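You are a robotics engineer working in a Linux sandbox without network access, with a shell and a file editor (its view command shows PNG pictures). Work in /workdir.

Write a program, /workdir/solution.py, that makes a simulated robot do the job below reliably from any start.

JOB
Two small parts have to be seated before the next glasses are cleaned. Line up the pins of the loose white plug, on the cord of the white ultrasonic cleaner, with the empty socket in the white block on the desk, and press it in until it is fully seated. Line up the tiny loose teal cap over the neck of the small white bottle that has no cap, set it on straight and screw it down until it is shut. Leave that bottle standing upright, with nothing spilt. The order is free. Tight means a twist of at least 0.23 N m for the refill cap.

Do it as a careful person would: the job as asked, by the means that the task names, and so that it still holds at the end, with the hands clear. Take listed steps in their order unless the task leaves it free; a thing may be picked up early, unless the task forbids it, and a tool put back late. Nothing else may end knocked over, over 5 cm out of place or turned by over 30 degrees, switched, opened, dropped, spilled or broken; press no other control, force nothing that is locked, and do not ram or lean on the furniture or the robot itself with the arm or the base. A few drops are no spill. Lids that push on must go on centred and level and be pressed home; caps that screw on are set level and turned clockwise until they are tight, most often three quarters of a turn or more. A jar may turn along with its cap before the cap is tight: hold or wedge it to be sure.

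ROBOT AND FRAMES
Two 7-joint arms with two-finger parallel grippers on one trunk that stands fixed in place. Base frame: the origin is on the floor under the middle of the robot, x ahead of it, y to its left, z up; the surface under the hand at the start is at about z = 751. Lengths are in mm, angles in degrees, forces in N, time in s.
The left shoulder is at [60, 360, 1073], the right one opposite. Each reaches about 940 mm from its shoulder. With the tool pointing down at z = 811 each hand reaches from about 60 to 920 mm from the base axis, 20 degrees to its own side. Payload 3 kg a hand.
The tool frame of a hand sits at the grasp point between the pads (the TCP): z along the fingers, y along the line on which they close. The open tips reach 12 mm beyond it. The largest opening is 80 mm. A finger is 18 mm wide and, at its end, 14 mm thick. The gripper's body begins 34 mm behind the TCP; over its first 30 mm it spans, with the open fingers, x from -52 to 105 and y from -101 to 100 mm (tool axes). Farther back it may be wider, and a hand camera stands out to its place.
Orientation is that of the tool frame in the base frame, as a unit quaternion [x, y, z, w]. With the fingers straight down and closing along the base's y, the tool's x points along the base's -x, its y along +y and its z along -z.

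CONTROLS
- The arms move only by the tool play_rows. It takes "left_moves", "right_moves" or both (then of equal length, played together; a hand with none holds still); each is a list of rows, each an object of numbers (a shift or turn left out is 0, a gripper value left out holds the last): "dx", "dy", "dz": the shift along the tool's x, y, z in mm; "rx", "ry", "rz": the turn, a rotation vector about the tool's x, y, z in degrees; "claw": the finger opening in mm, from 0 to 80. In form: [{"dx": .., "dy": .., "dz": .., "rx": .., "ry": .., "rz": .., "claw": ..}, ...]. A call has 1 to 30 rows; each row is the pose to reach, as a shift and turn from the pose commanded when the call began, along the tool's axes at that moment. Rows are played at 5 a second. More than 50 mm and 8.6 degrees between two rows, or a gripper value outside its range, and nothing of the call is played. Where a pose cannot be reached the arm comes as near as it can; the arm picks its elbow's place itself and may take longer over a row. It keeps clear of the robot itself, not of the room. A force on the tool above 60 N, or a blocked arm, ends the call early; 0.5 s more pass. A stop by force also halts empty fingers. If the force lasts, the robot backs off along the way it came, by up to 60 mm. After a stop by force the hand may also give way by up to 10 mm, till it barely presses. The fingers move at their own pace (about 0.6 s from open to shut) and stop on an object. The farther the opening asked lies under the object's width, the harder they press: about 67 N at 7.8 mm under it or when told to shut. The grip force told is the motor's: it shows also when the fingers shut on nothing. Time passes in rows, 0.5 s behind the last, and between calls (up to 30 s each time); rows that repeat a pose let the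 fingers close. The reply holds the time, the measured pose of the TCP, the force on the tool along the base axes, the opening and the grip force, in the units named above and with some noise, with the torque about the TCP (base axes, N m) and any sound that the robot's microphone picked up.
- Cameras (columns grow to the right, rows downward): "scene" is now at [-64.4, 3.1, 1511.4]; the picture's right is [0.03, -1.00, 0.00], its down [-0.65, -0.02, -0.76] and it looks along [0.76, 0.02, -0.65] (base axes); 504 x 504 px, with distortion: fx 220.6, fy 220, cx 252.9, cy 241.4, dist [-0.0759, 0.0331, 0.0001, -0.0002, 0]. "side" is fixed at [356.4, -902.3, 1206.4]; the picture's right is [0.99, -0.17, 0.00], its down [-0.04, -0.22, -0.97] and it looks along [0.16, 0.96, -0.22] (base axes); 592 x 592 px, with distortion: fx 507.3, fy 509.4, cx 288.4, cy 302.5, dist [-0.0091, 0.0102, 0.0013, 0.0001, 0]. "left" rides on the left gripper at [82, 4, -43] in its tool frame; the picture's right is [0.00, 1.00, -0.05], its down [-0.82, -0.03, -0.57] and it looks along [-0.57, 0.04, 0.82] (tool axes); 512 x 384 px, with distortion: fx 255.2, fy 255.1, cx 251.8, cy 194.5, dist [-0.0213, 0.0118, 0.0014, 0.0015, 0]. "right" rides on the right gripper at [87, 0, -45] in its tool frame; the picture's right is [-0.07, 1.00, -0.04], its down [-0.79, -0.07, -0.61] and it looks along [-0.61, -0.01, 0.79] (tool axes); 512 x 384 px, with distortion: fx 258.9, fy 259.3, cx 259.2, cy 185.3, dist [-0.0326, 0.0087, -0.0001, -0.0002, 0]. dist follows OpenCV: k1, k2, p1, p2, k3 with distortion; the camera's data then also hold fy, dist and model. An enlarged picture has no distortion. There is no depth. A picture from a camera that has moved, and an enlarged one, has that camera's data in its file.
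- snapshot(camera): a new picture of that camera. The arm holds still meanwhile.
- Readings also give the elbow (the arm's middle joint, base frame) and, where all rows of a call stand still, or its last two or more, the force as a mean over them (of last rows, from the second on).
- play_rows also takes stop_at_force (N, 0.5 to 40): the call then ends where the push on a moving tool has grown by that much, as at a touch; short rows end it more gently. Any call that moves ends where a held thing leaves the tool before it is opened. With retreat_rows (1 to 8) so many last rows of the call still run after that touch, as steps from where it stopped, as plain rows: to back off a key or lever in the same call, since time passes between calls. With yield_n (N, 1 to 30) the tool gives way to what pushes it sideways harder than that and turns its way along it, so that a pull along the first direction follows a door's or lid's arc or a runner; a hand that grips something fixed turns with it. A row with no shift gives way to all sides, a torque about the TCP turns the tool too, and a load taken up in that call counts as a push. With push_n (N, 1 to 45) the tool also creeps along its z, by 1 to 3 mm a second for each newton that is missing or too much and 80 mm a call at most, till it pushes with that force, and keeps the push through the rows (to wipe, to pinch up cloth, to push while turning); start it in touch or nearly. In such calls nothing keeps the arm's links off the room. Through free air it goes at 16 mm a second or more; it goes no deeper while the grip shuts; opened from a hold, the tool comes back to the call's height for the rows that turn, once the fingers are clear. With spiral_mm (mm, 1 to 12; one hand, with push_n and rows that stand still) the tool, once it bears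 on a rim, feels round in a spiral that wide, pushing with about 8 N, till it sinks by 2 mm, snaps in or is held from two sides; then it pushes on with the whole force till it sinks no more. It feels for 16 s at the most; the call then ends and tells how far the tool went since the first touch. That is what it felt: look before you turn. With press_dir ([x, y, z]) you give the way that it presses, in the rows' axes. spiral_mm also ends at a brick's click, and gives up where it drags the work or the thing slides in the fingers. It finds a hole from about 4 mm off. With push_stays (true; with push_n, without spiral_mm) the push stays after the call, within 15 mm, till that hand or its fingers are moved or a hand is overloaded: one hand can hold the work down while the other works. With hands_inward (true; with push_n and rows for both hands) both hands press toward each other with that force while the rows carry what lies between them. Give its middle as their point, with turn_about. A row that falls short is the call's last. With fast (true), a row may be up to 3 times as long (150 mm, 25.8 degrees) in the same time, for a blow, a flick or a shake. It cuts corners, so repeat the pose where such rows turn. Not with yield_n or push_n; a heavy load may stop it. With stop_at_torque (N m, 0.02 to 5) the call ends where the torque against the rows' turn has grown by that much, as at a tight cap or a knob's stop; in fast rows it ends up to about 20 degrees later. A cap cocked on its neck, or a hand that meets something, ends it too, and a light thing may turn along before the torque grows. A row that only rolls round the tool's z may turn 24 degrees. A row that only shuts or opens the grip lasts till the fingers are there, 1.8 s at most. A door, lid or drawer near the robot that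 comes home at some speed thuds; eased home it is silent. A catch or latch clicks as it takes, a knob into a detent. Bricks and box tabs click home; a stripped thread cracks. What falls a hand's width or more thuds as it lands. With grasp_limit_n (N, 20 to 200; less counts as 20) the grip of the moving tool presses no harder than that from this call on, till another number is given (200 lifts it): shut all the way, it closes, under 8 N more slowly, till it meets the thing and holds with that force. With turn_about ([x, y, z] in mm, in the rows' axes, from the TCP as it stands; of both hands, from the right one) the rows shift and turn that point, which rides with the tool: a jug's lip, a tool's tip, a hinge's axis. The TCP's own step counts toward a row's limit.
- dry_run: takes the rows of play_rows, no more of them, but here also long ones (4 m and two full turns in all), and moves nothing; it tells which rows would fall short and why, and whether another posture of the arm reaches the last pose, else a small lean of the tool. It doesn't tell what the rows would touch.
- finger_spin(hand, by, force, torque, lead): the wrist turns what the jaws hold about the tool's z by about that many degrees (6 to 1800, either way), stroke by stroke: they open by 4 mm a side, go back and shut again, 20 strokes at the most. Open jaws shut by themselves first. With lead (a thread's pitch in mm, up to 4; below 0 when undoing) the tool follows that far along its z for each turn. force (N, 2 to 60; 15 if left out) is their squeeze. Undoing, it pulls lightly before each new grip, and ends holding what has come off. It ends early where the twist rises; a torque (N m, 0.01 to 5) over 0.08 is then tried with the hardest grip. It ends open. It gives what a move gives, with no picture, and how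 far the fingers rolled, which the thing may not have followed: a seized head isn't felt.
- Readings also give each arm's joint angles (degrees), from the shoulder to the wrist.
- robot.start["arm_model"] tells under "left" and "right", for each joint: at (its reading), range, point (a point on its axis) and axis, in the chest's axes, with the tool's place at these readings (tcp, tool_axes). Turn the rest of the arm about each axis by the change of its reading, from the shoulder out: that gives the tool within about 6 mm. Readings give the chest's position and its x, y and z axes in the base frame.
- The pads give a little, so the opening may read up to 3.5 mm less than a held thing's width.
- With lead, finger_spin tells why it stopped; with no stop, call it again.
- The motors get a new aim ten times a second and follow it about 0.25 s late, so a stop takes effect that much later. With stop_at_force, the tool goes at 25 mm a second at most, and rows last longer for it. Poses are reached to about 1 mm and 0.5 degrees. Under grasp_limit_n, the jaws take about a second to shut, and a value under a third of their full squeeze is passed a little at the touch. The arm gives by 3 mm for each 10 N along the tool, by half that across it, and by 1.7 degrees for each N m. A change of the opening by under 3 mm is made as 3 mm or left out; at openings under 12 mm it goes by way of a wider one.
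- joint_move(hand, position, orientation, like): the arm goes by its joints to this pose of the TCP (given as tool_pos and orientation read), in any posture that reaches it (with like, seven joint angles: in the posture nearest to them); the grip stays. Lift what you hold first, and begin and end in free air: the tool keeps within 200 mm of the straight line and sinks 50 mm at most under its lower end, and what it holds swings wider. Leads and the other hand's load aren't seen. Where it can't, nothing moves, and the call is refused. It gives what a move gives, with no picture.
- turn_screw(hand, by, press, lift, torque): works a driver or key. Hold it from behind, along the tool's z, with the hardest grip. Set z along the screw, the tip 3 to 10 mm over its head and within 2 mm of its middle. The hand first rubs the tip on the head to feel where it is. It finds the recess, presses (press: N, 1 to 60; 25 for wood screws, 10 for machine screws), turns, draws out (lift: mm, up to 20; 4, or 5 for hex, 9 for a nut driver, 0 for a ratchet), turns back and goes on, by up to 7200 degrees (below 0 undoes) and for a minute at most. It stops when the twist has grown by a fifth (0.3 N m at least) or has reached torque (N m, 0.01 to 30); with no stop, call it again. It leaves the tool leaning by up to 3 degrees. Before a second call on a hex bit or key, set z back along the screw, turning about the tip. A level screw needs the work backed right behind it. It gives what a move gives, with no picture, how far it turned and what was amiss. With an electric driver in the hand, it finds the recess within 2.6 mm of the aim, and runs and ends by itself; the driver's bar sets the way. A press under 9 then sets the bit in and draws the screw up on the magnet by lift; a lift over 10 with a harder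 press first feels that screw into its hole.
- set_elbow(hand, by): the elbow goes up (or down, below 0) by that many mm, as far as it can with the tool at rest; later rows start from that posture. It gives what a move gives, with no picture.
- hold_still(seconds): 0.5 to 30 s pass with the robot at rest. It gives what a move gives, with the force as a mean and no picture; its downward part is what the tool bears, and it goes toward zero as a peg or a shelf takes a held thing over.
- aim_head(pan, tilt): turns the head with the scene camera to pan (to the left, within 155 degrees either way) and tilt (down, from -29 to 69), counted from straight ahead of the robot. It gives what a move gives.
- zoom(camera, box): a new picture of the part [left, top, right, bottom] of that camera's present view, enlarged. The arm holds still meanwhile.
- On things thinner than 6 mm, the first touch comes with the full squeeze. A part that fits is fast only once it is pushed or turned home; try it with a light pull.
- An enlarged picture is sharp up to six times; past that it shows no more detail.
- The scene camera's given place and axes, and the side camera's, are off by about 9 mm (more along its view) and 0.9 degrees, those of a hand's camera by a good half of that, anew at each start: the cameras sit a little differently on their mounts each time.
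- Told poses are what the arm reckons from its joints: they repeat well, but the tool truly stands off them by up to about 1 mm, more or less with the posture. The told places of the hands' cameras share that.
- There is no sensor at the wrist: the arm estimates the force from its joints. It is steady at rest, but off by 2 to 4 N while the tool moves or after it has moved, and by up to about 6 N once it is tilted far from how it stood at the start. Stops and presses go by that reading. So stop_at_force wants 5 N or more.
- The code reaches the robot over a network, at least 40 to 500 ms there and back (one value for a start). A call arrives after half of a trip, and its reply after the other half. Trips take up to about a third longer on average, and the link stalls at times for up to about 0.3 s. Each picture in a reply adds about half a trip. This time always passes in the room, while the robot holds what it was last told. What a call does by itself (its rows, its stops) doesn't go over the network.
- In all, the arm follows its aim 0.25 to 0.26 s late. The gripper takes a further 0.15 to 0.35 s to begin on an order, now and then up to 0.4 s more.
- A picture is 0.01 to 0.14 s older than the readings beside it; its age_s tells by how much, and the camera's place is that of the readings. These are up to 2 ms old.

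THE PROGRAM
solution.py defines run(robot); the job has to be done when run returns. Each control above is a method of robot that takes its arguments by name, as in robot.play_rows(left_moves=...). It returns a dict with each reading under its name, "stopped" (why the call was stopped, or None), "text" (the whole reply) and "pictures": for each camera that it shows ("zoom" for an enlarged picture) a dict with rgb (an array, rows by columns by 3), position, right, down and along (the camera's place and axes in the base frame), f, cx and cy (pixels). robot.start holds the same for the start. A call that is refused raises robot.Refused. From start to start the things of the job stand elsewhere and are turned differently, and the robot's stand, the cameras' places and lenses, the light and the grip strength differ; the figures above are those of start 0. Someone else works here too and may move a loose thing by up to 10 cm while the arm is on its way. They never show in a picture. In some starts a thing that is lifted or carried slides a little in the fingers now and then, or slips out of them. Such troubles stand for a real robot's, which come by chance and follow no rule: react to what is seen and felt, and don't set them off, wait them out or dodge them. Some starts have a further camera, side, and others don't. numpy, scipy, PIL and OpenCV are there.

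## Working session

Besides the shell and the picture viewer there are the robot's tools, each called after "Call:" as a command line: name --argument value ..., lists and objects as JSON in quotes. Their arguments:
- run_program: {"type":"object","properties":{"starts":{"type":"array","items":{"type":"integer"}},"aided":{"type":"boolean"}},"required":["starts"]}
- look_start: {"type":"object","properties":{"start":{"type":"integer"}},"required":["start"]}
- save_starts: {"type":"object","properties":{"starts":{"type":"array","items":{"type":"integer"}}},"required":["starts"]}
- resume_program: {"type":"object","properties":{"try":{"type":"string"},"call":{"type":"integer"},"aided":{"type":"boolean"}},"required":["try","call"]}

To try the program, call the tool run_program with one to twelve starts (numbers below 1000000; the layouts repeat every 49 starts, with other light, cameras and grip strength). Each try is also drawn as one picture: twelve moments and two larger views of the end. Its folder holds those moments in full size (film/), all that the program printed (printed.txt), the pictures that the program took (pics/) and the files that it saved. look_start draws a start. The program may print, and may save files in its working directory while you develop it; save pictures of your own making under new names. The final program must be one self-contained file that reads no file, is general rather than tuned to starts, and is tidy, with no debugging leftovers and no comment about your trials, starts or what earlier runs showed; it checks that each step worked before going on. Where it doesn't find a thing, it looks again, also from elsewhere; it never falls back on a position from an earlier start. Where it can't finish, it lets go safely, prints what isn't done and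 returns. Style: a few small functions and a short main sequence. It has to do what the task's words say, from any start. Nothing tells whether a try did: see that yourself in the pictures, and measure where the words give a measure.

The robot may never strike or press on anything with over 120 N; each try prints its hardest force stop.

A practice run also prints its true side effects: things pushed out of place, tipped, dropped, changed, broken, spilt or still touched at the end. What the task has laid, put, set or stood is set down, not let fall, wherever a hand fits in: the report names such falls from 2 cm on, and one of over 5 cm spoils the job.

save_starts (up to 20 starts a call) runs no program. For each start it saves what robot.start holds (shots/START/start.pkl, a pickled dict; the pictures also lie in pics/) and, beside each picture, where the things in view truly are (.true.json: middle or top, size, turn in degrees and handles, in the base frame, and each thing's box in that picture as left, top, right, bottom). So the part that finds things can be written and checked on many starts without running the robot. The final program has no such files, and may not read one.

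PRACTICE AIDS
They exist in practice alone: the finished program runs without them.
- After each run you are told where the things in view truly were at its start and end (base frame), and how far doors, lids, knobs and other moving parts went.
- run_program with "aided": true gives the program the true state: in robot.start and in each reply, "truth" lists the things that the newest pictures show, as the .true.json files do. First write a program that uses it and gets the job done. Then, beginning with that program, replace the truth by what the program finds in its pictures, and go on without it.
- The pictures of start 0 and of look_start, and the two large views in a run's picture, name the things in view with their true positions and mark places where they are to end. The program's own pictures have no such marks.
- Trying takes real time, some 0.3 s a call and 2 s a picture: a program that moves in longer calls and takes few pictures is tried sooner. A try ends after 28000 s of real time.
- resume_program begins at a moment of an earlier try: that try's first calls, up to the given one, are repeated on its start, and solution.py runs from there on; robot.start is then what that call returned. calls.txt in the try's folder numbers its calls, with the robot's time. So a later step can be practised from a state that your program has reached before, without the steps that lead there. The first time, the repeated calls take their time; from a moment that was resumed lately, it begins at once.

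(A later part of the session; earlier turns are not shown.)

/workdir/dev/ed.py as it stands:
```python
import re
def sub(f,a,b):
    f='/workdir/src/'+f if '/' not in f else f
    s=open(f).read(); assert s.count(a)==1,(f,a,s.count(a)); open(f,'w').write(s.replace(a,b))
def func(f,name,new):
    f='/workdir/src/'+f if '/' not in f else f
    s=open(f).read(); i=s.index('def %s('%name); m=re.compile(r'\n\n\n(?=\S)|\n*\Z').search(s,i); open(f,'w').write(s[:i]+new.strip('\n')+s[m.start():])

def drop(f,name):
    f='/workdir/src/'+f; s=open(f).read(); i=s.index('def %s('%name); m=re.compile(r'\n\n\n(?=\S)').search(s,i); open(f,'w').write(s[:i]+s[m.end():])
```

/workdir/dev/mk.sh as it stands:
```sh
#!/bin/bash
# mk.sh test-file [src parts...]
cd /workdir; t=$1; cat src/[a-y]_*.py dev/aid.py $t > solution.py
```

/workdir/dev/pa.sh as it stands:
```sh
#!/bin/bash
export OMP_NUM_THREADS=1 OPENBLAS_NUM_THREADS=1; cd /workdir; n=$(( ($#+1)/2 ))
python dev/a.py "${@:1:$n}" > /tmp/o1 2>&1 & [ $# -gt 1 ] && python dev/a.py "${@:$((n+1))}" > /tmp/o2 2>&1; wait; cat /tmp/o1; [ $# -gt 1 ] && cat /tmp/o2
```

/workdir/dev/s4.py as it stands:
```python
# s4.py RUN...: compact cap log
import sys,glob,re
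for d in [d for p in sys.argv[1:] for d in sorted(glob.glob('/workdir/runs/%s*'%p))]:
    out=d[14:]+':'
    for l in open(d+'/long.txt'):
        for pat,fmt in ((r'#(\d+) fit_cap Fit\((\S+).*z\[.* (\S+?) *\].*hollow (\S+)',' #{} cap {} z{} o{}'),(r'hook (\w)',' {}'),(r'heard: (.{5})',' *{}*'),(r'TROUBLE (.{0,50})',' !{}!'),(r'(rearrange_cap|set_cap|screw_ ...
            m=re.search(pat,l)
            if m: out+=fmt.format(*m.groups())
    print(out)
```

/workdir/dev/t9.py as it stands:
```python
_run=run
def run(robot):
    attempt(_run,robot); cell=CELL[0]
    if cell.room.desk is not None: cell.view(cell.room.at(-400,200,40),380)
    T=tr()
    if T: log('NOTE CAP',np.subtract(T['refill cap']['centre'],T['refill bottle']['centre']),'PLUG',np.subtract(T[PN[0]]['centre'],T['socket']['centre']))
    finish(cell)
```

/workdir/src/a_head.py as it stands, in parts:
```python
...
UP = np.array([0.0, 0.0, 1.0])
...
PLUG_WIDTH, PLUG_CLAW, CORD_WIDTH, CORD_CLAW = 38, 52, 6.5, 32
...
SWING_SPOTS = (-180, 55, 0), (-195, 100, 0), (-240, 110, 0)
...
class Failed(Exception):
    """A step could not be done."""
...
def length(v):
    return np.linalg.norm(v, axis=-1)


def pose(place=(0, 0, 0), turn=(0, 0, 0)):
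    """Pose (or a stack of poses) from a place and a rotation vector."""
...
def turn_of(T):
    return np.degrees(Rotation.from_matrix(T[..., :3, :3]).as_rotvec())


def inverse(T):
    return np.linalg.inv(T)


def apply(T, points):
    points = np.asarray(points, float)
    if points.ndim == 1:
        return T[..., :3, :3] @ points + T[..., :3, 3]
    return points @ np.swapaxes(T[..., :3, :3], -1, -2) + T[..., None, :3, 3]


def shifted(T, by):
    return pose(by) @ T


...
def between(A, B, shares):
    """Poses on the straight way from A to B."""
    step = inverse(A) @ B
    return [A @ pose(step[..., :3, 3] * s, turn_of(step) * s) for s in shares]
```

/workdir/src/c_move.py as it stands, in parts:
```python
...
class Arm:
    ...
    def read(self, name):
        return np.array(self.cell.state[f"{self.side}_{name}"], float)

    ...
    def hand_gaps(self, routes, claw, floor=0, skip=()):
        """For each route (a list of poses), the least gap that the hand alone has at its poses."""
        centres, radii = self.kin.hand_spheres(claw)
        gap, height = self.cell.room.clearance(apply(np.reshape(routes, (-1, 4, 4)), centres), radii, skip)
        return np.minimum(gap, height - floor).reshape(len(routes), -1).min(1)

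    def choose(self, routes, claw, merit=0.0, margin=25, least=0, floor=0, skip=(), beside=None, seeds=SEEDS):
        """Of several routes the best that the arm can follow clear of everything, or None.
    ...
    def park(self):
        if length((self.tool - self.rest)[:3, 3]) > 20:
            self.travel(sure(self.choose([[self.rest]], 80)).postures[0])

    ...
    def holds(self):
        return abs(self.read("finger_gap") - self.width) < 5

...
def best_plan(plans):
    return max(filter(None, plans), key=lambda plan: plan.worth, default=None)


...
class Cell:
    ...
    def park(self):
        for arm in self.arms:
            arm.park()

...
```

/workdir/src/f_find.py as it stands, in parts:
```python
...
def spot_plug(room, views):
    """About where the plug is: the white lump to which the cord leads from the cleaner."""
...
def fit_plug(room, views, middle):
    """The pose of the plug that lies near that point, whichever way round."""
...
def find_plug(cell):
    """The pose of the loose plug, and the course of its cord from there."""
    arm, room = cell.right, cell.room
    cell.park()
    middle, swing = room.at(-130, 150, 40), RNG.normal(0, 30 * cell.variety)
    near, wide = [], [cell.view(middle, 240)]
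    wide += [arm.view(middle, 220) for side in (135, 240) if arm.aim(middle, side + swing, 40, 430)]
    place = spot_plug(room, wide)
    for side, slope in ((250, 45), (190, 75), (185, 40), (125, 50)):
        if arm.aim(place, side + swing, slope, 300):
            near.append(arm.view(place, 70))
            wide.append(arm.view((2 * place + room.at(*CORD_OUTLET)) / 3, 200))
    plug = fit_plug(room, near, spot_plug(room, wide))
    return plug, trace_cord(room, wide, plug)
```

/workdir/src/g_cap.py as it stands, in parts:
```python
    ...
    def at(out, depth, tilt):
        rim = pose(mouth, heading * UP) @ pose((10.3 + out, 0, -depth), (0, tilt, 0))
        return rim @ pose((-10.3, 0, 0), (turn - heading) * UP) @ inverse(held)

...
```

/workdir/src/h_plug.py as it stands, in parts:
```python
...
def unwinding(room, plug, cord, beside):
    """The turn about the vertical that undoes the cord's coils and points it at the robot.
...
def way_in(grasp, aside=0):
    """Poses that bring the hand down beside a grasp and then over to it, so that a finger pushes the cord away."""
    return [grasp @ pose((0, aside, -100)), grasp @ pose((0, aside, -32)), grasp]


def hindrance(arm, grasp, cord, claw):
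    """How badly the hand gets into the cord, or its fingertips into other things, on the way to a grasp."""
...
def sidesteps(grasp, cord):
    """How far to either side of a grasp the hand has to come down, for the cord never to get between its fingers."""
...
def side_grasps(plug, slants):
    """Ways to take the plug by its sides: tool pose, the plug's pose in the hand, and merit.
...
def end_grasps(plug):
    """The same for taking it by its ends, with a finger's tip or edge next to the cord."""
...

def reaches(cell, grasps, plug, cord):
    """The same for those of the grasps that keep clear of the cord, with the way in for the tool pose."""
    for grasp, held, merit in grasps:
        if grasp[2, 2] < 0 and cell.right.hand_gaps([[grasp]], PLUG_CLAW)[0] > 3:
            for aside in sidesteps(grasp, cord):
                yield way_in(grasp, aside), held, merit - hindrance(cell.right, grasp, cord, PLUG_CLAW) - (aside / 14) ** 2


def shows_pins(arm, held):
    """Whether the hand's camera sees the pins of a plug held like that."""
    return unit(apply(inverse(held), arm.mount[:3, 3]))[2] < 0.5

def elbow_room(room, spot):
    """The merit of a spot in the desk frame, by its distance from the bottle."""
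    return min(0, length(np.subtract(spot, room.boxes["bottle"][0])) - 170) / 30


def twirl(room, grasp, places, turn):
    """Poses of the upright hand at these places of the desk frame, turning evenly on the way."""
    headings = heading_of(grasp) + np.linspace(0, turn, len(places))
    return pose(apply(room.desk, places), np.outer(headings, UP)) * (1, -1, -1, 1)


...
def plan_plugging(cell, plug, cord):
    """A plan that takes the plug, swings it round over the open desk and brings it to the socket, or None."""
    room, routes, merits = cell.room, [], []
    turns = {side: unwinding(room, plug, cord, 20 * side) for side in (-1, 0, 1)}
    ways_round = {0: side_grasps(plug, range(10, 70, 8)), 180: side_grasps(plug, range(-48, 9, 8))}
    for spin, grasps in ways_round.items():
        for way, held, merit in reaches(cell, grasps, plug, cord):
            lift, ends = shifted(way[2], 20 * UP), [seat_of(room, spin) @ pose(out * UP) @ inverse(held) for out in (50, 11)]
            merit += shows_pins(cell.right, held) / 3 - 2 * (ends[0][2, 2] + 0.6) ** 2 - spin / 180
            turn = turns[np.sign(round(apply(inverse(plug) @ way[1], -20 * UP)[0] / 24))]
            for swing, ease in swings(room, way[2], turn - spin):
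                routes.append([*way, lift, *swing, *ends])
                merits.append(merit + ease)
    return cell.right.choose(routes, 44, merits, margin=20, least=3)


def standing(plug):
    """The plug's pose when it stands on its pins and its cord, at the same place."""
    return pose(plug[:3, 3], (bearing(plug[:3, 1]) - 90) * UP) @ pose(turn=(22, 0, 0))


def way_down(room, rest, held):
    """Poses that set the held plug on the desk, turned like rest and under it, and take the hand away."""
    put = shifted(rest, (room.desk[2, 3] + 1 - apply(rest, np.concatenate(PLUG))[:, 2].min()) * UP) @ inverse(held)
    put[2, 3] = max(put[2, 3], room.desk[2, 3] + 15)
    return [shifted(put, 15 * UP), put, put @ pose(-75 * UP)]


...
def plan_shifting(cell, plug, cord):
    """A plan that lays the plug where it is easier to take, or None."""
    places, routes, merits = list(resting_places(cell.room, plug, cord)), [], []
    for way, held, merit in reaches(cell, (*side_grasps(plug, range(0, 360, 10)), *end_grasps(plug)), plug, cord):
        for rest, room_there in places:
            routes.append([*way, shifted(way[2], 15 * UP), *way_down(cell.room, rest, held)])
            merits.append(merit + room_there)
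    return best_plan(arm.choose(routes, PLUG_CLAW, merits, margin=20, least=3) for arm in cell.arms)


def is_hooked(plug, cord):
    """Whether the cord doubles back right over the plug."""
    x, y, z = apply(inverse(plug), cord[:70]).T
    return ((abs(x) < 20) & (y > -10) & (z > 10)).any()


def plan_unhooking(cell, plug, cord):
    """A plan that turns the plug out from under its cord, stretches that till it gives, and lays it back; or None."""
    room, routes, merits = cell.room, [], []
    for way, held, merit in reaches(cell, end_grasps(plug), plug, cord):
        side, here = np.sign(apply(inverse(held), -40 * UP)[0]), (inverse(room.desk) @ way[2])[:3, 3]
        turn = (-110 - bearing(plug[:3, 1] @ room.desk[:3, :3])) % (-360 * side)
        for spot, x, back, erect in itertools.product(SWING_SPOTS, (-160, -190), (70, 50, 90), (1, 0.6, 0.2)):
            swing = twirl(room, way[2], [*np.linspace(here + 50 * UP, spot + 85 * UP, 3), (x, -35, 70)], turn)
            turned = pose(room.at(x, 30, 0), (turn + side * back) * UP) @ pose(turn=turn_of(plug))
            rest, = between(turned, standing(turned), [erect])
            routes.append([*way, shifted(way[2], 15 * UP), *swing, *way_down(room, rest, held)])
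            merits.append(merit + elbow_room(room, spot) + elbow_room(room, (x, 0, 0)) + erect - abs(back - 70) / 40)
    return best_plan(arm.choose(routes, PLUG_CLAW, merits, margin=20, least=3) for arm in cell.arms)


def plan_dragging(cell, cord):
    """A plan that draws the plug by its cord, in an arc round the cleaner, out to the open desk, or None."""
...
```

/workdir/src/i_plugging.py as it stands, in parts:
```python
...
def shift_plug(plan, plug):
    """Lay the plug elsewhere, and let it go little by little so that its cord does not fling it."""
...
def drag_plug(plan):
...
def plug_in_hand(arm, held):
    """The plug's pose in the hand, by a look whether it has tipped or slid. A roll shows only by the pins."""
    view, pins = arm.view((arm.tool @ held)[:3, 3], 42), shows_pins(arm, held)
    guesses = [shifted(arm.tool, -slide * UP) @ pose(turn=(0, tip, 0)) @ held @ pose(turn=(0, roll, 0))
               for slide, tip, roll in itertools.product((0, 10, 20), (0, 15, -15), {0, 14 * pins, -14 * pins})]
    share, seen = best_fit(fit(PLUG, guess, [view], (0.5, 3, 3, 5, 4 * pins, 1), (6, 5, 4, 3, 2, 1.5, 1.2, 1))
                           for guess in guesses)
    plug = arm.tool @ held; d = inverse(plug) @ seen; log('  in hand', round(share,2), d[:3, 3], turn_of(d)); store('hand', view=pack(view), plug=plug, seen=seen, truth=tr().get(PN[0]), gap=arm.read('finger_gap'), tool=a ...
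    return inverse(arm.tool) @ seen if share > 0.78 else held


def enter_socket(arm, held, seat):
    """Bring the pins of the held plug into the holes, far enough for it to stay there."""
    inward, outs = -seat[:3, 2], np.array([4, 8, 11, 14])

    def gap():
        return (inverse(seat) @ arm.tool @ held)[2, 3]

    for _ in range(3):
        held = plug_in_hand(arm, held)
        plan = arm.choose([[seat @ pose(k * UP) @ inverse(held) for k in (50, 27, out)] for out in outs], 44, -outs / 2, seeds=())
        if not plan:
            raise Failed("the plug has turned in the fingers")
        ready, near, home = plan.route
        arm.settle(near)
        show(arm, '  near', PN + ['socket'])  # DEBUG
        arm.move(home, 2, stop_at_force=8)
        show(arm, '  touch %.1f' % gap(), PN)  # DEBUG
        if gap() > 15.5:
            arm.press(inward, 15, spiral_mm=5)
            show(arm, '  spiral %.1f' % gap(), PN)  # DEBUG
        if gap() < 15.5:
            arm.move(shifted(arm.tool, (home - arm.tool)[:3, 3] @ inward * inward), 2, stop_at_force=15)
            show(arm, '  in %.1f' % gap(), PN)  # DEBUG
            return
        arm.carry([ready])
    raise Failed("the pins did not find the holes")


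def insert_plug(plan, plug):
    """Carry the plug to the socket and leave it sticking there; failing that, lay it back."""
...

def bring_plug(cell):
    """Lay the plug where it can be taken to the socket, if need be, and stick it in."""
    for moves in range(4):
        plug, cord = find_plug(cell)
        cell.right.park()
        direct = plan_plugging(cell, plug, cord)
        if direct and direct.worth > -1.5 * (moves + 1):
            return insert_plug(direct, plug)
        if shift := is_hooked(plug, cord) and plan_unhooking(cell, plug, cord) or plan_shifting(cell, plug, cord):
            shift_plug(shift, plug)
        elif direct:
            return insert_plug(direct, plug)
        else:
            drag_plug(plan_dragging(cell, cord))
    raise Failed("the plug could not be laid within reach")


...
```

```bash
cd /workdir && python - <<'E'
exec(open('dev/ed.py').read())
func('h_plug.py','reaches','''
def reaches(cell, grasps, plug, cord):
    """For those of the grasps that keep clear of the cord: the way in, the plug's pose in the hand, merit and unwinding."""
    turns = {side: unwinding(cell.room, plug, cord, 20 * side) for side in (-1, 0, 1)}
    for grasp, held, merit in grasps:
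        if grasp[2, 2] < 0 and cell.right.hand_gaps([[grasp]], PLUG_CLAW)[0] > 3:
            for aside in sidesteps(grasp, cord):
                way = way_in(grasp, aside)
                yield (way, held, merit - hindrance(cell.right, grasp, cord, PLUG_CLAW) - (aside / 14) ** 2,
                       turns[np.sign(round(apply(inverse(plug) @ way[1], -20 * UP)[0] / 24))])
''')
sub('h_plug.py','''    turns = {side: unwinding(room, plug, cord, 20 * side) for side in (-1, 0, 1)}
    ways_round''','''    ways_round''')
sub('h_plug.py','''        for way, held, merit in reaches(cell, grasps, plug, cord):''','''        for way, held, merit, turn in reaches(cell, grasps, plug, cord):''')
sub('h_plug.py''',''' - spin / 180
            turn = turns[np.sign(round(apply(inverse(plug) @ way[1], -20 * UP)[0] / 24))]
''',''' - spin / 180 * max(1, turn / 70)
''')
sub('h_plug.py','''    for way, held, merit in reaches(cell, (*side_grasps(plug, range(0, 360, 10)), *end_grasps(plug)), plug, cord):''','''    for way, held, merit, _ in reaches(cell, (*side_grasps(plug, range(0, 360, 10)), *end_grasps(plug)), plug, cord):''')
func('h_plug.py','is_hooked','''
def is_curled(room, plug, cord):
    """Whether the cord curls round the plug or doubles back right over it."""
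    x, y, z = apply(inverse(plug), cord[:70]).T
    return unwinding(room, plug, cord, 0) > 240 or ((abs(x) < 20) & (y > -10) & (z > 10)).any()
''')
func('h_plug.py','plan_unhooking','''
def plan_stretching(cell, plug, cord):
    """A plan that turns the plug out of its cord's curl, stretches that till it gives, and lays it back; or None."""
    room, routes, merits = cell.room, [], []
    for way, held, merit, turn in reaches(cell, (*side_grasps(plug, range(-40, 70, 10)), *end_grasps(plug)), plug, cord):
        turn, here = np.fmod(turn - 110, 360), (inverse(room.desk) @ way[2])[:3, 3]
        for spot, x, back, erect in itertools.product(SWING_SPOTS, (-160, -190), (70, 50, 90), (1, 0.6, 0.2)):
            swing = twirl(room, way[2], [*np.linspace(here + 50 * UP, spot + 85 * UP, 3), (x, -35, 70)], turn)
            turned = pose(room.at(x, 30, 0), (turn - np.sign(turn) * back) * UP) @ pose(turn=turn_of(plug))
            rest, = between(turned, standing(turned), [erect])
            routes.append([*way, shifted(way[2], 15 * UP), *swing, *way_down(room, rest, held)])
            merits.append(merit + elbow_room(room, spot) + elbow_room(room, (x, 0, 0)) + erect - abs(back - 70) / 40)
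    return best_plan(arm.choose(routes, PLUG_CLAW, merits, margin=20, least=3) for arm in cell.arms)
''')
func('i_plugging.py','bring_plug','''
def bring_plug(cell):
    """Lay the plug where it can be taken to the socket, if need be, and stick it in. Each round settles for less."""
    for bar in (-1.5, -3, -4.5, -6):
        plug, cord = find_plug(cell)
        cell.right.park()
        direct = plan_plugging(cell, plug, cord)
        if direct and direct.worth > bar:
            return insert_plug(direct, plug)
        shift = is_curled(cell.room, plug, cord) and plan_stretching(cell, plug, cord) or plan_shifting(cell, plug, cord)
        if shift and shift.worth > 3 * bar:
            shift_plug(shift, plug)
        elif drag := plan_dragging(cell, cord):
            drag_plug(drag)
    raise Failed("the plug could not be laid within reach")
''')
sub('i_plugging.py','''    return inverse(arm.tool) @ seen if share > 0.78 else held''','''    if share < 0.62:
        raise Failed("the plug has slid in the fingers")
    return inverse(arm.tool) @ seen if share > 0.78 else held''')
sub('i_plugging.py','''        if gap() < 15.5:
''','''        if gap() < 15.5 and arm.holds():
''')
sub('f_find.py','''    plug = fit_plug(room, near, spot_plug(room, wide))
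''','''    closer = spot_plug(room, wide)
    plug = fit_plug(room, near, closer if length(closer - place) < 70 else place)
''')
E
sed -i 's/plan_unhooking/plan_stretching/g; s/is_hooked(plug/is_curled(room,plug/' dev/aid.py dev/a.py; sed -i 's/plan_(\\w)\\w+ Plan/plan_(pl|sh|st|d)\\w+ Plan/' dev/s3.py; S=1 dev/pa.sh 070_start307:0 070_start307:2 070_start307:3 070_start307:4 28 3 068_start263:0 068_start288:0 068_start282:0 069_start277:1 25 070_start294:0 2>&1 | cut -c1-250
```

```text
070_start307:0 roll 1 D -5.2 r {side^ l27 r10 h0.9 a4 w108} [4 shelf#26:17] 4s | S 1.1 r {side l17 r0 h1.0 a0 w-10} [0 shelf end#11:35] [-183.  165.   37.] 1s | U 2.5 r {side l7 r-2 h0.8 a0 w142} [4 shelf end#26:23] 9s
070_start307:2 roll 1 D -2.6 r {side l17 r6 h0.4 a-0 w284} [0 shelf end#24:7] 4s | S 1.7 r {side l17 r0 h0.0 a0 w2} [6 shelf end#26:33] [-172.  179.   37.] 2s | U 3.3 r {side l7 r-2 h0.0 a0 w138} [2 cleaner#10:33] 18s
070_start307:3 roll -137 D -9.2 r {side^ l50 r-44 h3.9 a0 w-344} [2 block#22:4] 0s | S NONE None 0s
070_start307:4 roll 39 D -4.4 r {side^ l40 r-21 h2.6 a0 w99} [2 floor#18:23] 1s | S -3.4 r {side l22 r-180 h0.1 a0 w13} [5 floor#20:9] [-197.   23.   28.] 2s
28 roll 1 D -3.7 r {side^ l26 r-5 h0.0 a0 w129} [0 shelf end#11:17] 1s | S 1.3 r {side l26 r-5 h0.0 a0 w-23} [0 shelf end#11:17] [-190.  170.   37.] 2s | U NONE 1s
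3 roll -0 D 1.4 r {side l1 r0 h0.0 a0 w249} [2 floor#1:45] 1s
068_start263:0 roll -1 D NONE 1s | S 0.8 r {END l40 r-36 h0.0 a0 w-50} [5 floor#10:21] [-176.   84.   31.] 1s | U -0.3 r {END l30 r-24 h0.0 a0 w106} [10 lamp#28:16] 3s
068_start288:0 roll 3 D NONE 0s | S 1.0 r {END l33 r-36 h0.0 a0 w2} [5 floor#10:19] [-221.  106.   31.] 1s | U 1.0 r {END l21 r-24 h0.0 a0 w150} [6 shelf end#26:28] 6s
068_start282:0 roll -2 D NONE 1s | S -0.2 r {END l30 r12 h0.5 a0 w-14} [2 floor#10:23] [-190.  125.   38.] 1s | U 1.1 r {END l30 r12 h0.5 a0 w-24} [2 floor#10:23] 2s
069_start277:1 roll -37 D -6.1 r {sideH l63 r46 h0.0 a-0 w114} [2 floor#20:4] 1s | S -2.5 l {END l43 r72 h0.0 a0 w2} [2 cleaner#1:20] [-257.  195.   46.] 1s | U 0.7 r {END^ l29 r48 h0.0 a0 w39} [4 cleaner#0:15] 9s
Traceback (most recent call last):
  File "/workdir/dev/a.py", line 17, in <module>
    cell,plug,cord=state(k); room=cell.room
                   ~~~~~^^^
  File "/workdir/dev/a.py", line 14, in state
    P,c=pickle.load(open(f'/workdir/dev/cord{k}.pkl','rb')); return cell,room.desk@P,apply(room.desk,c)
                    ~~~~^^^^^^^^^^^^^^^^^^^^^^^^^^^^^^^^^^
FileNotFoundError: [Errno 2] No such file or directory: '/workdir/dev/cord25.pkl'
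```

```bash
cd /workdir && python - <<'E'
exec(open('dev/ed.py').read())
func('h_plug.py','plan_stretching','''
def plan_stretching(cell, plug, cord):
    """A plan that turns the plug out of its cord's curl, stretches that till it gives, and lays it back; or None."""
    room, routes, merits = cell.room, [], []
    grasps = reaches(cell, (*side_grasps(plug, range(-40, 70, 10)), *end_grasps(plug)), plug, cord)
    for way, held, merit, turn in sorted(grasps, key=lambda grasp: -grasp[2])[:25]:
        turn, here = np.fmod(turn - 110, 360), (inverse(room.desk) @ way[2])[:3, 3] * (1, 1, 0)
        for spot, early, x in itertools.product(SWING_SPOTS, (0, 0.7), (-160, -190)):
            swing = twirl(room, way[2], [*np.linspace(here + early * (spot - here), spot, 3) + 85 * UP, (x, -35, 70)], turn)
            ease = elbow_room(room, spot) + elbow_room(room, (x, 0, 0)) - early / 2
            for back, erect in itertools.product((70, 50, 90), (1, 0.6, 0.2)):
                turned = pose(room.at(x, 30, 0), (turn - np.sign(turn) * back) * UP) @ pose(turn=turn_of(plug))
                rest, = between(turned, standing(turned), [erect])
                routes.append([*way, shifted(way[2], 15 * UP), *swing, *way_down(room, rest, held)])
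                merits.append(merit + ease + erect - abs(back - 70) / 40)
    return best_plan(arm.choose(routes, PLUG_CLAW, merits, margin=20, least=3) for arm in cell.arms)
''')
E
S=1 dev/pa.sh 070_start307:0 28 068_start263:0 068_start288:0 068_start282:0 069_start277:1 070_start294:0 057_start221:0 2>&1 | sed 's/| S [^|]*//' | cut -c1-250; dev/mk.sh dev/t9.py
```

```text
070_start307:0 roll 1 D -5.2 r {side^ l27 r10 h0.9 a4 w108} [4 shelf#26:17] 4s | U 2.5 r {side l7 r-2 h0.8 a0 w142} [4 shelf end#26:23] 9s
28 roll 1 D -3.7 r {side^ l26 r-5 h0.0 a0 w129} [0 shelf end#11:17] 1s | U 1.1 r {side l16 r-6 h0.0 a-0 w139} [0 shelf end#11:6] 3s
068_start263:0 roll -1 D NONE 1s | U -0.3 r {END l30 r-24 h0.0 a0 w106} [10 lamp#28:16] 5s
068_start288:0 roll 3 D NONE 0s | U 1.0 r {END l21 r-24 h0.0 a0 w150} [10 lamp#28:28] 10s
068_start282:0 roll -2 D NONE 1s | U 1.1 r {END l30 r12 h0.5 a0 w-24} [2 floor#10:23] 2s
069_start277:1 roll -37 D -6.1 r {sideH l63 r46 h0.0 a-0 w114} [2 floor#20:4] 1s | U 0.7 r {END l43 r72 h0.0 a0 w41} [2 cleaner#1:20] 12s
070_start294:0 roll -0 D -3.1 r {sideH l65 r25 h1.3 a-0 w70} [2 floor#20:3] 1s 
057_start221:0 roll 43 D -9.5 r {side^ l59 r-22 h3.8 a-8 w112} [8 floor#22:6] 2s | U -0.4 r {END l24 r-48 h0.0 a0 w79} [9 floor#22:10] 9s
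```

Call:
run_program --starts '[307,322,319,331,326,312,337,314]' --aided true

```text
start 307: the program ran to its end; ended at 3721 s after 2535 calls; force stops 0; side effects: none; picture: runs/071_start307/film.png
truly, at the start (base frame, mm): ultrasonic cleaner plug middle [746.0, -56.0, 762.0], turned -43.0 degrees; socket middle [909.0, -231.0, 821.0], turned -93.0 degrees; refill bottle middle [535.0, 182.0, 793.0], turned -49.0 degrees; cleaner start button middle [679.0, 116.0, 825.0], slid to -0.0 (shut 0.0, open 2.0); cleaner lid middle [743.0, 173.0, 834.0], turned to -0.0 degrees (shut 0.0, open 98.0); ultrasonic cleaner middle [732.0, 174.0, 784.0], turned -93.0 degrees; refill cap middle [527.0, -88.0, 748.0], turned -54.0 degrees; keyboard middle [934.0, 75.0, 1031.0], turned -96.0 degrees; refill cap middle [680.0, 480.0, 842.0], turned -110.0 degrees; ultrasonic cleaner cord middle [748.0, -59.0, 771.0]; lens brush middle [749.0, 375.0, 749.0], turned -54.0 degrees; empty refill bottle middle [680.0, 480.0, 795.0], turned -110.0 degrees
truly, at the end (base frame, mm): ultrasonic cleaner plug middle [703.0, -101.0, 762.0], turned 37.0 degrees; socket middle [909.0, -231.0, 821.0], turned -93.0 degrees; refill bottle middle [536.0, 183.0, 793.0], turned -49.0 degrees; measuring jug middle [547.0, 569.0, 814.0], turned -93.0 degrees
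truly, parts that move: cleaner start button slides from 0 (shut) to 2 (open) mm: -0 at the start, -0 to -0 on the way, -0 at the end; cleaner lid turns from 0 (shut) to 98 (open) degrees: -0 at the start, -0 to -0 on the way, -0 at the end; reading glasses left temple turns from 84 (shut) to 0 (open) degrees: 0 at the start, 0 to 0 on the way, 0 at the end; reading glasses right temple turns from 88 (shut) to 0 (open) degrees: 0 at the start, 0 to 0 on the way, 0 at the end; top pedestal drawer slides from 0 (shut) to 455 (open) mm: 0 at the start, 0 to 0 on the way, 0 at the end; computer power button slides from 0 (shut) to 2 (open) mm: -0 at the start, -0 to -0 on the way, -0 at the end; middle pedestal drawer slides from 0 (shut) to 455 (open) mm: 0 at the start, 0 to 0 on the way, 0 at the end
plug_in, try 1: what the hand carried slipped out or got caught
plug_in, try 2: what the hand carried slipped out or got caught
plug_in, try 3: the plug was not found
plug_in, try 4: the plug was not found
plug_in, try 5: what the hand carried slipped out or got caught
plug_in, try 6: the plug could not be laid within reach
plug_in, try 7: what the hand carried slipped out or got caught
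plug_in, try 8: the plug could not be laid within reach
plug_in, try 9: the plug could not be laid within reach
plug_in, try 10: what the hand carried slipped out or got caught
plug_in, try 11: what the hand carried slipped out or got caught
plug_in, try 12: the plug could not be laid within reach
Not done: the plug is not seated in the socket.

start 322: the program ran to its end; ended at 1286 s after 799 calls; force stops 0; side effects: none; picture: runs/071_start322/film.png
truly, at the start (base frame, mm): ultrasonic cleaner plug middle [786.0, 75.0, 760.0], turned -25.0 degrees; socket middle [921.0, -96.0, 819.0], turned -87.0 degrees; refill bottle middle [417.0, -42.0, 791.0], turned 52.0 degrees; cleaner start button middle [659.0, 227.0, 823.0], slid to -0.0 (shut 0.0, open 2.0); refill cap middle [530.0, 12.0, 746.0], turned -91.0 degrees; cleaner lid middle [717.0, 290.0, 832.0], turned to -0.0 degrees (shut 0.0, open 98.0); ultrasonic cleaner middle [706.0, 289.0, 781.0], turned -87.0 degrees; keyboard middle [912.0, 216.0, 1028.0], turned -92.0 degrees
truly, at the end (base frame, mm): ultrasonic cleaner plug middle [908.0, -96.0, 819.0], turned -87.0 degrees; socket middle [921.0, -96.0, 819.0], turned -87.0 degrees; refill bottle middle [419.0, -39.0, 791.0], turned 54.0 degrees; refill cap middle [631.0, 584.0, 840.0], turned -100.0 degrees
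truly, parts that move: cleaner start button slides from 0 (shut) to 2 (open) mm: -0 at the start, -0 to -0 on the way, -0 at the end; cleaner lid turns from 0 (shut) to 98 (open) degrees: -0 at the start, -0 to -0 on the way, -0 at the end; reading glasses left temple turns from 84 (shut) to 0 (open) degrees: 0 at the start, 0 to 0 on the way, 0 at the end; desk lamp switch slides from 0 (shut) to 2 (open) mm: -0 at the start, -0 to -0 on the way, -0 at the end; reading glasses right temple turns from 88 (shut) to 0 (open) degrees: 0 at the start, 0 to 0 on the way, 0 at the end; computer power button slides from 0 (shut) to 2 (open) mm: -0 at the start, -0 to -0 on the way, -0 at the end; top pedestal drawer slides from 0 (shut) to 455 (open) mm: 0 at the start, 0 to 0 on the way, 0 at the end; middle pedestal drawer slides from 0 (shut) to 455 (open) mm: 0 at the start, 0 to 0 on the way, 0 at the end
plug_in, try 1: the fingers missed what they should take
plug_in, try 2: the fingers missed what they should take
plug_in, try 3: the fingers missed what they should take
plug_in, try 4: the fingers missed what they should take
plug_in, try 5: the fingers missed what they should take
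plug_in, try 6: the fingers missed what they should take

start 319: the program ran to its end; ended at 706 s after 428 calls; force stops 0; side effects: none; picture: runs/071_start319/film.png
truly, at the start (base frame, mm): ultrasonic cleaner plug middle [734.0, 21.0, 774.0], turned 15.0 degrees; socket middle [938.0, -104.0, 831.0], turned -89.0 degrees; refill bottle middle [540.0, 94.0, 803.0], turned -149.0 degrees; cleaner start button middle [683.0, 225.0, 835.0], slid to -0.0 (shut 0.0, open 2.0); refill cap middle [562.0, -10.0, 759.0], turned -76.0 degrees; cleaner lid middle [743.0, 287.0, 844.0], turned to -0.0 degrees (shut 0.0, open 98.0)
truly, at the end (base frame, mm): ultrasonic cleaner plug middle [925.0, -104.0, 831.0], turned -89.0 degrees; socket middle [938.0, -104.0, 831.0], turned -89.0 degrees; refill bottle middle [546.0, 102.0, 803.0], turned -150.0 degrees; measuring jug middle [461.0, 658.0, 824.0], turned -127.0 degrees
truly, parts that move: cleaner start button slides from 0 (shut) to 2 (open) mm: -0 at the start, -0 to -0 on the way, -0 at the end; cleaner lid turns from 0 (shut) to 98 (open) degrees: -0 at the start, -0 to -0 on the way, -0 at the end; reading glasses left temple turns from 84 (shut) to 0 (open) degrees: 0 at the start, 0 to 0 on the way, 0 at the end; desk lamp switch slides from 0 (shut) to 2 (open) mm: -0 at the start, -0 to -0 on the way, -0 at the end; reading glasses right temple turns from 88 (shut) to 0 (open) degrees: 0 at the start, 0 to 0 on the way, 0 at the end; top pedestal drawer slides from 0 (shut) to 455 (open) mm: 0 at the start, 0 to 0 on the way, 0 at the end; middle pedestal drawer slides from 0 (shut) to 455 (open) mm: 0 at the start, 0 to 0 on the way, 0 at the end

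start 331: the program ran to its end; ended at 685 s after 493 calls; force stops 0; side effects: none; picture: runs/071_start331/film.png
truly, at the start (base frame, mm): ultrasonic cleaner plug middle [582.0, 34.0, 760.0], turned -103.0 degrees; socket middle [825.0, -130.0, 819.0], turned -86.0 degrees; refill bottle middle [426.0, 176.0, 791.0], turned 172.0 degrees; cleaner lid middle [614.0, 252.0, 832.0], turned to -0.0 degrees (shut 0.0, open 98.0); cleaner start button middle [556.0, 188.0, 823.0], slid to -0.0 (shut 0.0, open 2.0); keyboard middle [797.0, 194.0, 1027.0], turned -84.0 degrees; ultrasonic cleaner middle [603.0, 251.0, 781.0], turned -86.0 degrees; refill cap middle [535.0, 534.0, 840.0], turned -61.0 degrees; ultrasonic cleaner cord middle [591.0, 60.0, 778.0]; reading glasses middle [755.0, 162.0, 762.0], turned -78.0 degrees; empty refill bottle middle [535.0, 534.0, 792.0], turned -61.0 degrees; refill cap middle [424.0, -40.0, 746.0], turned -30.0 degrees; lens brush middle [627.0, 499.0, 746.0], turned -66.0 degrees; reading glasses right temple middle [826.0, 241.0, 761.0], turned to 0.0 degrees (shut 88.0, open 0.0); computer power button middle [916.0, 334.0, 885.0], slid to -0.0 (shut 0.0, open 2.0)
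truly, at the end (base frame, mm): ultrasonic cleaner plug middle [812.0, -131.0, 819.0], turned -86.0 degrees; socket middle [825.0, -130.0, 819.0], turned -86.0 degrees; refill bottle middle [425.0, 175.0, 791.0], turned 162.0 degrees; refill cap middle [535.0, 534.0, 840.0], turned -61.0 degrees; measuring jug middle [337.0, 615.0, 811.0], turned -77.0 degrees; empty refill bottle middle [535.0, 534.0, 792.0], turned -61.0 degrees
truly, parts that move: cleaner lid turns from 0 (shut) to 98 (open) degrees: -0 at the start, -0 to -0 on the way, -0 at the end; cleaner start button slides from 0 (shut) to 2 (open) mm: -0 at the start, -0 to -0 on the way, -0 at the end; reading glasses right temple turns from 88 (shut) to 0 (open) degrees: 0 at the start, 0 to 0 on the way, 0 at the end; computer power button slides from 0 (shut) to 2 (open) mm: -0 at the start, -0 to -0 on the way, -0 at the end; reading glasses left temple turns from 84 (shut) to 0 (open) degrees: 0 at the start, 0 to 0 on the way, 0 at the end; desk lamp switch slides from 0 (shut) to 2 (open) mm: -0 at the start, -0 to -0 on the way, -0 at the end; monitor screen turns from 0 (shut) to 15 (open) degrees: -0 at the start, -0 to -0 on the way, -0 at the end; top pedestal drawer slides from 0 (shut) to 455 (open) mm: 0 at the start, 0 to 0 on the way, 0 at the end

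start 326: the program ran to its end; ended at 1015 s after 687 calls; force stops 0; side effects: none; picture: runs/071_start326/film.png
truly, at the start (base frame, mm): ultrasonic cleaner plug middle [703.0, -15.0, 774.0], turned -156.0 degrees; socket middle [951.0, -277.0, 837.0], turned -96.0 degrees; refill bottle middle [553.0, 68.0, 809.0], turned -103.0 degrees; cleaner start button middle [736.0, 80.0, 841.0], slid to -0.0 (shut 0.0, open 2.0); cleaner lid middle [803.0, 134.0, 850.0], turned to -0.0 degrees (shut 0.0, open 98.0); ultrasonic cleaner middle [792.0, 135.0, 799.0], turned -96.0 degrees; refill cap middle [590.0, -137.0, 764.0], turned -72.0 degrees
truly, at the end (base frame, mm): ultrasonic cleaner plug middle [937.0, -276.0, 837.0], turned 83.0 degrees; socket middle [951.0, -277.0, 837.0], turned -96.0 degrees; refill bottle middle [558.0, 68.0, 809.0], turned -104.0 degrees; measuring jug middle [619.0, 561.0, 829.0], turned -139.0 degrees
truly, parts that move: cleaner start button slides from 0 (shut) to 2 (open) mm: -0 at the start, -0 to -0 on the way, -0 at the end; cleaner lid turns from 0 (shut) to 98 (open) degrees: -0 at the start, -0 to -0 on the way, -0 at the end; reading glasses left temple turns from 84 (shut) to 0 (open) degrees: 0 at the start, 0 to 0 on the way, 0 at the end; reading glasses right temple turns from 88 (shut) to 0 (open) degrees: 0 at the start, 0 to 0 on the way, 0 at the end; top pedestal drawer slides from 0 (shut) to 455 (open) mm: 0 at the start, 0 to 0 on the way, 0 at the end; desk lamp switch slides from 0 (shut) to 2 (open) mm: -0 at the start, -0 to -0 on the way, -0 at the end; middle pedestal drawer slides from 0 (shut) to 455 (open) mm: 0 at the start, 0 to 0 on the way, 0 at the end
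plug_in, try 1: the fingers missed what they should take
plug_in, try 2: the plug has turned in the fingers

start 312: the program ran to its end; ended at 646 s after 439 calls; force stops 0; side effects: none; picture: runs/071_start312/film.png
truly, at the start (base frame, mm): ultrasonic cleaner plug middle [631.0, 20.0, 764.0], turned -33.0 degrees; socket middle [796.0, -62.0, 822.0], turned -87.0 degrees; refill bottle middle [342.0, 104.0, 794.0], turned -75.0 degrees; keyboard middle [779.0, 270.0, 1032.0], turned -81.0 degrees; cleaner lid middle [587.0, 322.0, 836.0], turned to -0.0 degrees (shut 0.0, open 98.0); cleaner start button middle [529.0, 258.0, 826.0], slid to -0.0 (shut 0.0, open 2.0); monitor power button middle [861.0, 443.0, 1117.0], slid to -0.0 (shut 0.0, open 2.0); ultrasonic cleaner middle [576.0, 321.0, 785.0], turned -87.0 degrees; ultrasonic cleaner cord middle [629.0, 64.0, 772.0]; reading glasses middle [730.0, 231.0, 765.0], turned -79.0 degrees; computer mouse middle [964.0, 97.0, 1039.0], turned -109.0 degrees
truly, at the end (base frame, mm): ultrasonic cleaner plug middle [782.0, -62.0, 822.0], turned -87.0 degrees; socket middle [796.0, -62.0, 822.0], turned -87.0 degrees; refill bottle middle [340.0, 106.0, 794.0], turned -76.0 degrees; refill cap middle [507.0, 623.0, 843.0], turned -91.0 degrees; cleaner lid middle [587.0, 322.0, 836.0], turned to -0.0 degrees (shut 0.0, open 98.0); empty refill bottle middle [507.0, 623.0, 796.0], turned -91.0 degrees
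truly, parts that move: cleaner lid turns from 0 (shut) to 98 (open) degrees: -0 at the start, -0 to -0 on the way, -0 at the end; cleaner start button slides from 0 (shut) to 2 (open) mm: -0 at the start, -0 to -0 on the way, -0 at the end; monitor power button slides from 0 (shut) to 2 (open) mm: -0 at the start, -0 to -0 on the way, -0 at the end; reading glasses left temple turns from 84 (shut) to 0 (open) degrees: 0 at the start, 0 to 0 on the way, 0 at the end; reading glasses right temple turns from 88 (shut) to 0 (open) degrees: 0 at the start, 0 to 0 on the way, 0 at the end; desk lamp switch slides from 0 (shut) to 2 (open) mm: -0 at the start, -0 to -0 on the way, -0 at the end; top pedestal drawer slides from 0 (shut) to 455 (open) mm: 0 at the start, 0 to 0 on the way, 0 at the end; middle pedestal drawer slides from 0 (shut) to 455 (open) mm: 0 at the start, 0 to 0 on the way, 0 at the end

start 337: the program ran to its end; ended at 631 s after 447 calls; force stops 0; side effects: none; picture: runs/071_start337/film.png
truly, at the start (base frame, mm): ultrasonic cleaner plug middle [621.0, -77.0, 780.0], turned -66.0 degrees; socket middle [841.0, -188.0, 837.0], turned -96.0 degrees; refill bottle middle [349.0, -60.0, 809.0], turned 92.0 degrees; cleaner start button middle [627.0, 169.0, 841.0], slid to -0.0 (shut 0.0, open 2.0); keyboard middle [865.0, 136.0, 1047.0], turned -94.0 degrees; cleaner lid middle [694.0, 223.0, 850.0], turned to -0.0 degrees (shut 0.0, open 98.0); ultrasonic cleaner middle [683.0, 224.0, 800.0], turned -96.0 degrees; ultrasonic cleaner cord middle [652.0, -31.0, 785.0]; reading glasses middle [814.0, 111.0, 782.0], turned -88.0 degrees; refill cap middle [470.0, -45.0, 764.0], turned -80.0 degrees
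truly, at the end (base frame, mm): ultrasonic cleaner plug middle [827.0, -187.0, 837.0], turned -96.0 degrees; socket middle [841.0, -188.0, 837.0], turned -96.0 degrees; refill bottle middle [353.0, -60.0, 809.0], turned 91.0 degrees; refill cap middle [655.0, 532.0, 858.0], turned -94.0 degrees; measuring jug middle [534.0, 678.0, 830.0], turned -114.0 degrees
truly, parts that move: cleaner start button slides from 0 (shut) to 2 (open) mm: -0 at the start, -0 to -0 on the way, -0 at the end; cleaner lid turns from 0 (shut) to 98 (open) degrees: -0 at the start, -0 to -0 on the way, -0 at the end; reading glasses left temple turns from 84 (shut) to 0 (open) degrees: 0 at the start, 0 to 0 on the way, 0 at the end; reading glasses right temple turns from 88 (shut) to 0 (open) degrees: 0 at the start, 0 to 0 on the way, 0 at the end; desk lamp switch slides from 0 (shut) to 2 (open) mm: -0 at the start, -0 to -0 on the way, -0 at the end; top pedestal drawer slides from 0 (shut) to 455 (open) mm: 0 at the start, 0 to 0 on the way, 0 at the end; middle pedestal drawer slides from 0 (shut) to 455 (open) mm: 0 at the start, 0 to 0 on the way, 0 at the end

start 314: the program ran to its end; ended at 624 s after 347 calls; force stops 0; side effects: none; picture: runs/071_start314/film.png
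truly, at the start (base frame, mm): ultrasonic cleaner plug middle [671.0, -84.0, 771.0], turned 160.0 degrees; socket middle [900.0, -235.0, 828.0], turned -94.0 degrees; refill bottle middle [485.0, 1.0, 800.0], turned -146.0 degrees; cleaner start button middle [675.0, 115.0, 832.0], slid to -0.0 (shut 0.0, open 2.0); cleaner lid middle [740.0, 171.0, 842.0], turned to -0.0 degrees (shut 0.0, open 98.0); ultrasonic cleaner middle [729.0, 172.0, 791.0], turned -94.0 degrees; keyboard middle [927.0, 90.0, 1038.0], turned -87.0 degrees; refill cap middle [527.0, -82.0, 756.0], turned -47.0 degrees; ultrasonic cleaner cord middle [737.0, -44.0, 786.0]
truly, at the end (base frame, mm): ultrasonic cleaner plug middle [886.0, -234.0, 828.0], turned -95.0 degrees; socket middle [900.0, -235.0, 828.0], turned -94.0 degrees; refill bottle middle [485.0, 6.0, 800.0], turned -146.0 degrees; measuring jug middle [550.0, 570.0, 821.0], turned -94.0 degrees
truly, parts that move: cleaner start button slides from 0 (shut) to 2 (open) mm: -0 at the start, -0 to -0 on the way, -0 at the end; cleaner lid turns from 0 (shut) to 98 (open) degrees: -0 at the start, -0 to -0 on the way, -0 at the end; reading glasses left temple turns from 84 (shut) to 0 (open) degrees: 0 at the start, 0 to 0 on the way, 0 at the end; desk lamp switch slides from 0 (shut) to 2 (open) mm: -0 at the start, -0 to -0 on the way, -0 at the end; reading glasses right temple turns from 88 (shut) to 0 (open) degrees: 0 at the start, 0 to 0 on the way, 0 at the end; top pedestal drawer slides from 0 (shut) to 455 (open) mm: 0 at the start, 0 to 0 on the way, 0 at the end; middle pedestal drawer slides from 0 (shut) to 455 (open) mm: 0 at the start, 0 to 0 on the way, 0 at the end
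```

```bash
cd /workdir; python dev/s3.py 071 | sed 's/ CAP.*//' | awk '/^071/{n=0} {n++} n<=11 || /cleaner/' | cut -c1-230; python dev/s4.py 071 | sed 's/ -\?0\.0[0-9]//g; s/!plug_in[^!]*!//g; s/ m0\.7.bottle.//g'
```

```text
071_start307:
  #86 z0.89 fit 0.94 pl(-5.22r){side^ l27 r5 h1.4 a8 w118} st(2.43r){side l7 r-2 h0.9 a-0 w142} c0.97 c0.83 !what the hand carried sl g58.3
  #156 z0.36 fit 0.93 st(1.27r){END l15 r-84 h0.0 a0 w121} c0.93 c0.92 shift
  #227 z0.34 fit 0.93 sh(-0.07r){END l46 r-24 h0.1 a0 w-10} c0.95 c0.97 !what the hand carried sl g58.0 !the plug was not found g58.0 !the plug was not found g58.0
  #374 z0.33 fit 0.97 sh(0.27r){END l47 r-24 h0.1 a0 w2} c0.91 c0.95 shift
  #445 z0.35 fit 0.95 sh(-0.03r){END l22 r-48 h0.0 a0 w10} c0.97 c0.92 shift
  #515 z0.38 fit 0.96 sh(-0.29r){END l16 r-84 h0.0 a-0 w-26} c0.96 c0.96 !what the hand carried sl g58.3
  #584 z0.35 fit 0.96 sh(-0.41r){END l10 r-60 h0.0 a0 w-2} c0.95 c0.95 shift
  #656 z0.39 fit 0.94 sh(0.13r){END l29 r-96 h0.0 a-0 w-2} c0.97 c0.97 shift
  #726 z0.39 fit 0.96 sh(-0.64r){END l18 r-84 h0.0 a0 w-2} c0.97 c0.93 shift
  #798 z0.4 fit 0.95 sh(-0.29r){END l7 r-72 h0.0 a0 w-2} c0.95 c0.92 shift !the plug could not be la g58.0
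  cleaner [0. 0. 0.]
071_start312:
  #94 z0.95 fit 0.92 st(-0.39r){END l30 r-24 h0.0 a-0 w106} c0.95 c0.86 shift
  #168 z0.86 fit 0.96 pl(2.55r){side l11 r0 h0.0 a-0 w194} c0.9 c0.95 h0.97 touch21.0 spiral15.7 h0.93 touch18.9 *snap* spiral0.7 in1.1 insert touch13.9 press
  cleaner [0. 0. 0.]
071_start314:
  #85 z0.96 fit 0.96 pl(0.18r){side l58 r13 h0.0 a0 w-242} c0.95 c0.97 h0.94 touch13.8 in12.9 insert touch13.3 *snap* press
  cleaner [0. 0. 0.]
071_start319:
  #89 z0.67 fit 0.96 pl(-8.11r){side l24 r-29 h0.2 a0 w269} st(-0.44r){END l25 r-48 h0.0 a-0 w78} c0.96 c0.94 shift
  #163 z0.66 fit 0.93 pl(0.37r){side l20 r-22 h0.0 a0 w166} c0.95 c0.91 h0.94 touch12.9 in9.5 insert touch13.8 *snap* press
  cleaner [0. 0. 0.]
071_start322:
  #99 z0.9 fit 0.94 pl(-4.07r){side^ l26 r-5 h0.1 a-0 w129} st(1.07r){side l16 r-6 h0.0 a0 w139} c0.95 c0.91 !the fingers missed what  g58.0
  #172 z0.9 fit 0.96 pl(-3.83r){side^ l26 r-5 h0.0 a0 w129} st(1.27r){side l16 r-6 h0.0 a0 w139} c0.96 c0.93 !the fingers missed what  g58.1
  #245 z0.9 fit 0.96 pl(-3.50r){side^ l26 r-5 h0.0 a0 w129} st(1.07r){side l16 r-6 h0.0 a0 w139} c0.96 c0.9 !the fingers missed what  g57.8
  #321 z0.9 fit 0.95 pl(-3.31r){side^ l34 r0 h0.1 a0 w117} st(1.16r){side l16 r-6 h0.0 a-0 w139} c0.96 c0.92 !the fingers missed what  g58.0
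  #395 z0.9 fit 0.95 pl(-3.48r){side^ l34 r0 h0.1 a0 w117} st(1.88r){side l16 r-6 h0.0 a0 w139} c0.96 c0.92 !the fingers missed what  g58.1
  #468 z0.9 fit 0.95 pl(-2.90r){side^ l33 r0 h0.0 a0 w117} sh(3.16r){side l45 r-0 h0.0 a0 w-22} c0.97 c0.94 !the fingers missed what  g58.0
  #538 z0.68 fit 0.93 pl(-0.65r){side l20 r22 h0.0 a0 w-80} c0.88 c0.84 h0.92 touch10.4 in10.3 insert touch12.8 *snap* press
  cleaner [ -4. -39.   0.]
071_start326:
  #90 z0.7 fit 0.92 pl(-9.75r){side^H l13 r6 h5.9 a20 w-98} sh(-2.48r){side l55 r18 h2.5 a-0 w21} c0.91 c0.92 !the fingers missed what  g57.6
  #155 z0.7 fit 0.87 pl(-7.09r){sideH l57 r43 h0.1 a0 w114} st(1.06r){END l30 r36 h0.0 a-0 w41} c0.97 c0.93 shift
  #228 z0.71 fit 0.87 pl(-3.77r){side^H l12 r20 h0.3 a0 w211} sh(-2.22r){END l40 r60 h0.0 a-0 w-34} c0.92 c0.92 shift
  #294 z0.9 fit 0.95 pl(1.62r){side l2 r-0 h0.0 a0 w-305} c0.93 c0.91 h0.95 !the plug has turned in t g51.9
  #374 z0.86 fit 0.97 pl(0.64r){side^ l4 r0 h0.0 a0 w-86} c0.94 c0.83 h0.98 touch13.0 in10.4 insert touch14.6 *snap* press
  cleaner [0. 0. 0.]
071_start331:
  #91 z0.88 fit 0.94 st(1.47l){END l35 r24 h0.2 a0 w-23} c0.9 c0.98 shift
  #164 z0.86 fit 0.99 pl(1.41r){side l14 r0 h0.0 a0 w-318} c0.92 c0.88 h0.96 touch6.2 in6.0 insert touch13.0 *snap* press
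  cleaner [0. 0. 0.]
071_start337:
  #87 z1. fit 0.95 st(0.97r){END l23 r-24 h0.0 a-0 w150} c0.97 c0.96 shift
  #159 z0.96 fit 0.99 pl(2.04r){side l26 r-0 h0.0 a-0 w193} c0.97 c0.92 h0.92 touch17.9 spiral3.6 in3.6 insert touch12.9 *snap* press
  cleaner [0. 0. 0.]
071_start307:             #2358 cap 1.00 z1. o1.00 F m0.68bottler T set_cap m0.55bottles m0.46bottles m0.25bottles m0.47bottler m0.36bottler P(2.48r 3.87) -0.20 -0.13 -0.12 0.25 0.45 0.42 screw_cap CAP [ 0.  0. 47.] PLUG [-206.  130.  -59.] t3717.1
071_start312: *snap'* #271 cap 0.99 z1. o1.00 T set_cap P(2.75l 3.55) -0.20 -0.14 0.32 0.49 0.34 screw_cap CAP [ 0.  0. 48.] PLUG [-14.   0.   0.] t643.0
071_start314: *snap'* #177 cap 1.00 z1. o1.00 F m0.52bottler T set_cap P(2.57r 3.48) -0.13 0.30 0.52 0.49 screw_cap CAP [ 0.  0. 48.] PLUG [-14.   1.   0.] t617.9
071_start319: *snap'* #255 cap 1.00 z1. o1.00 F m0.61bottler T set_cap P(2.53r 3.84) 0.12 0.41 0.48 screw_cap CAP [ 0.  0. 48.] PLUG [-13.   0.   0.] t700.9
071_start322:       *snap'* #632 cap 0.99 z1. o1.00 T set_cap P(2.72r 3.66) -0.17 0.40 0.48 0.53 screw_cap CAP [ 0.  0. 47.] PLUG [-13.   0.   0.] t1281.8
071_start326:   *snap'* #466 cap 1.00 z1. o1.00 T set_cap P(2.53r 3.60) -0.10 0.37 0.25 0.13 0.37 0.22 0.26 0.31 0.42 screw_cap CAP [ 0.  0. 47.] PLUG [-14.   1.   0.] t1011.3
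071_start331: *snap'* #259 cap 0.99 z1. o1.00 T set_cap P(2.47r 3.95) -0.20 -0.21 -0.15 0.61 0.39 0.27 0.33 0.23 0.44 0.59 0.48 0.30 screw_cap CAP [ 0.  0. 47.] PLUG [-13.  -1.   0.] t682.0
071_start337: *snap'* #246 cap 1.00 z1. o1.00 F m0.44bottlel F m0.35bottlel T set_cap P(2.75r 3.38) -0.16 -0.11 -0.12 0.33 0.46 0.30 0.38 0.41 0.50 screw_cap CAP [ 0.  0. 47.] PLUG [-14.   1.   0.] t628.0
```

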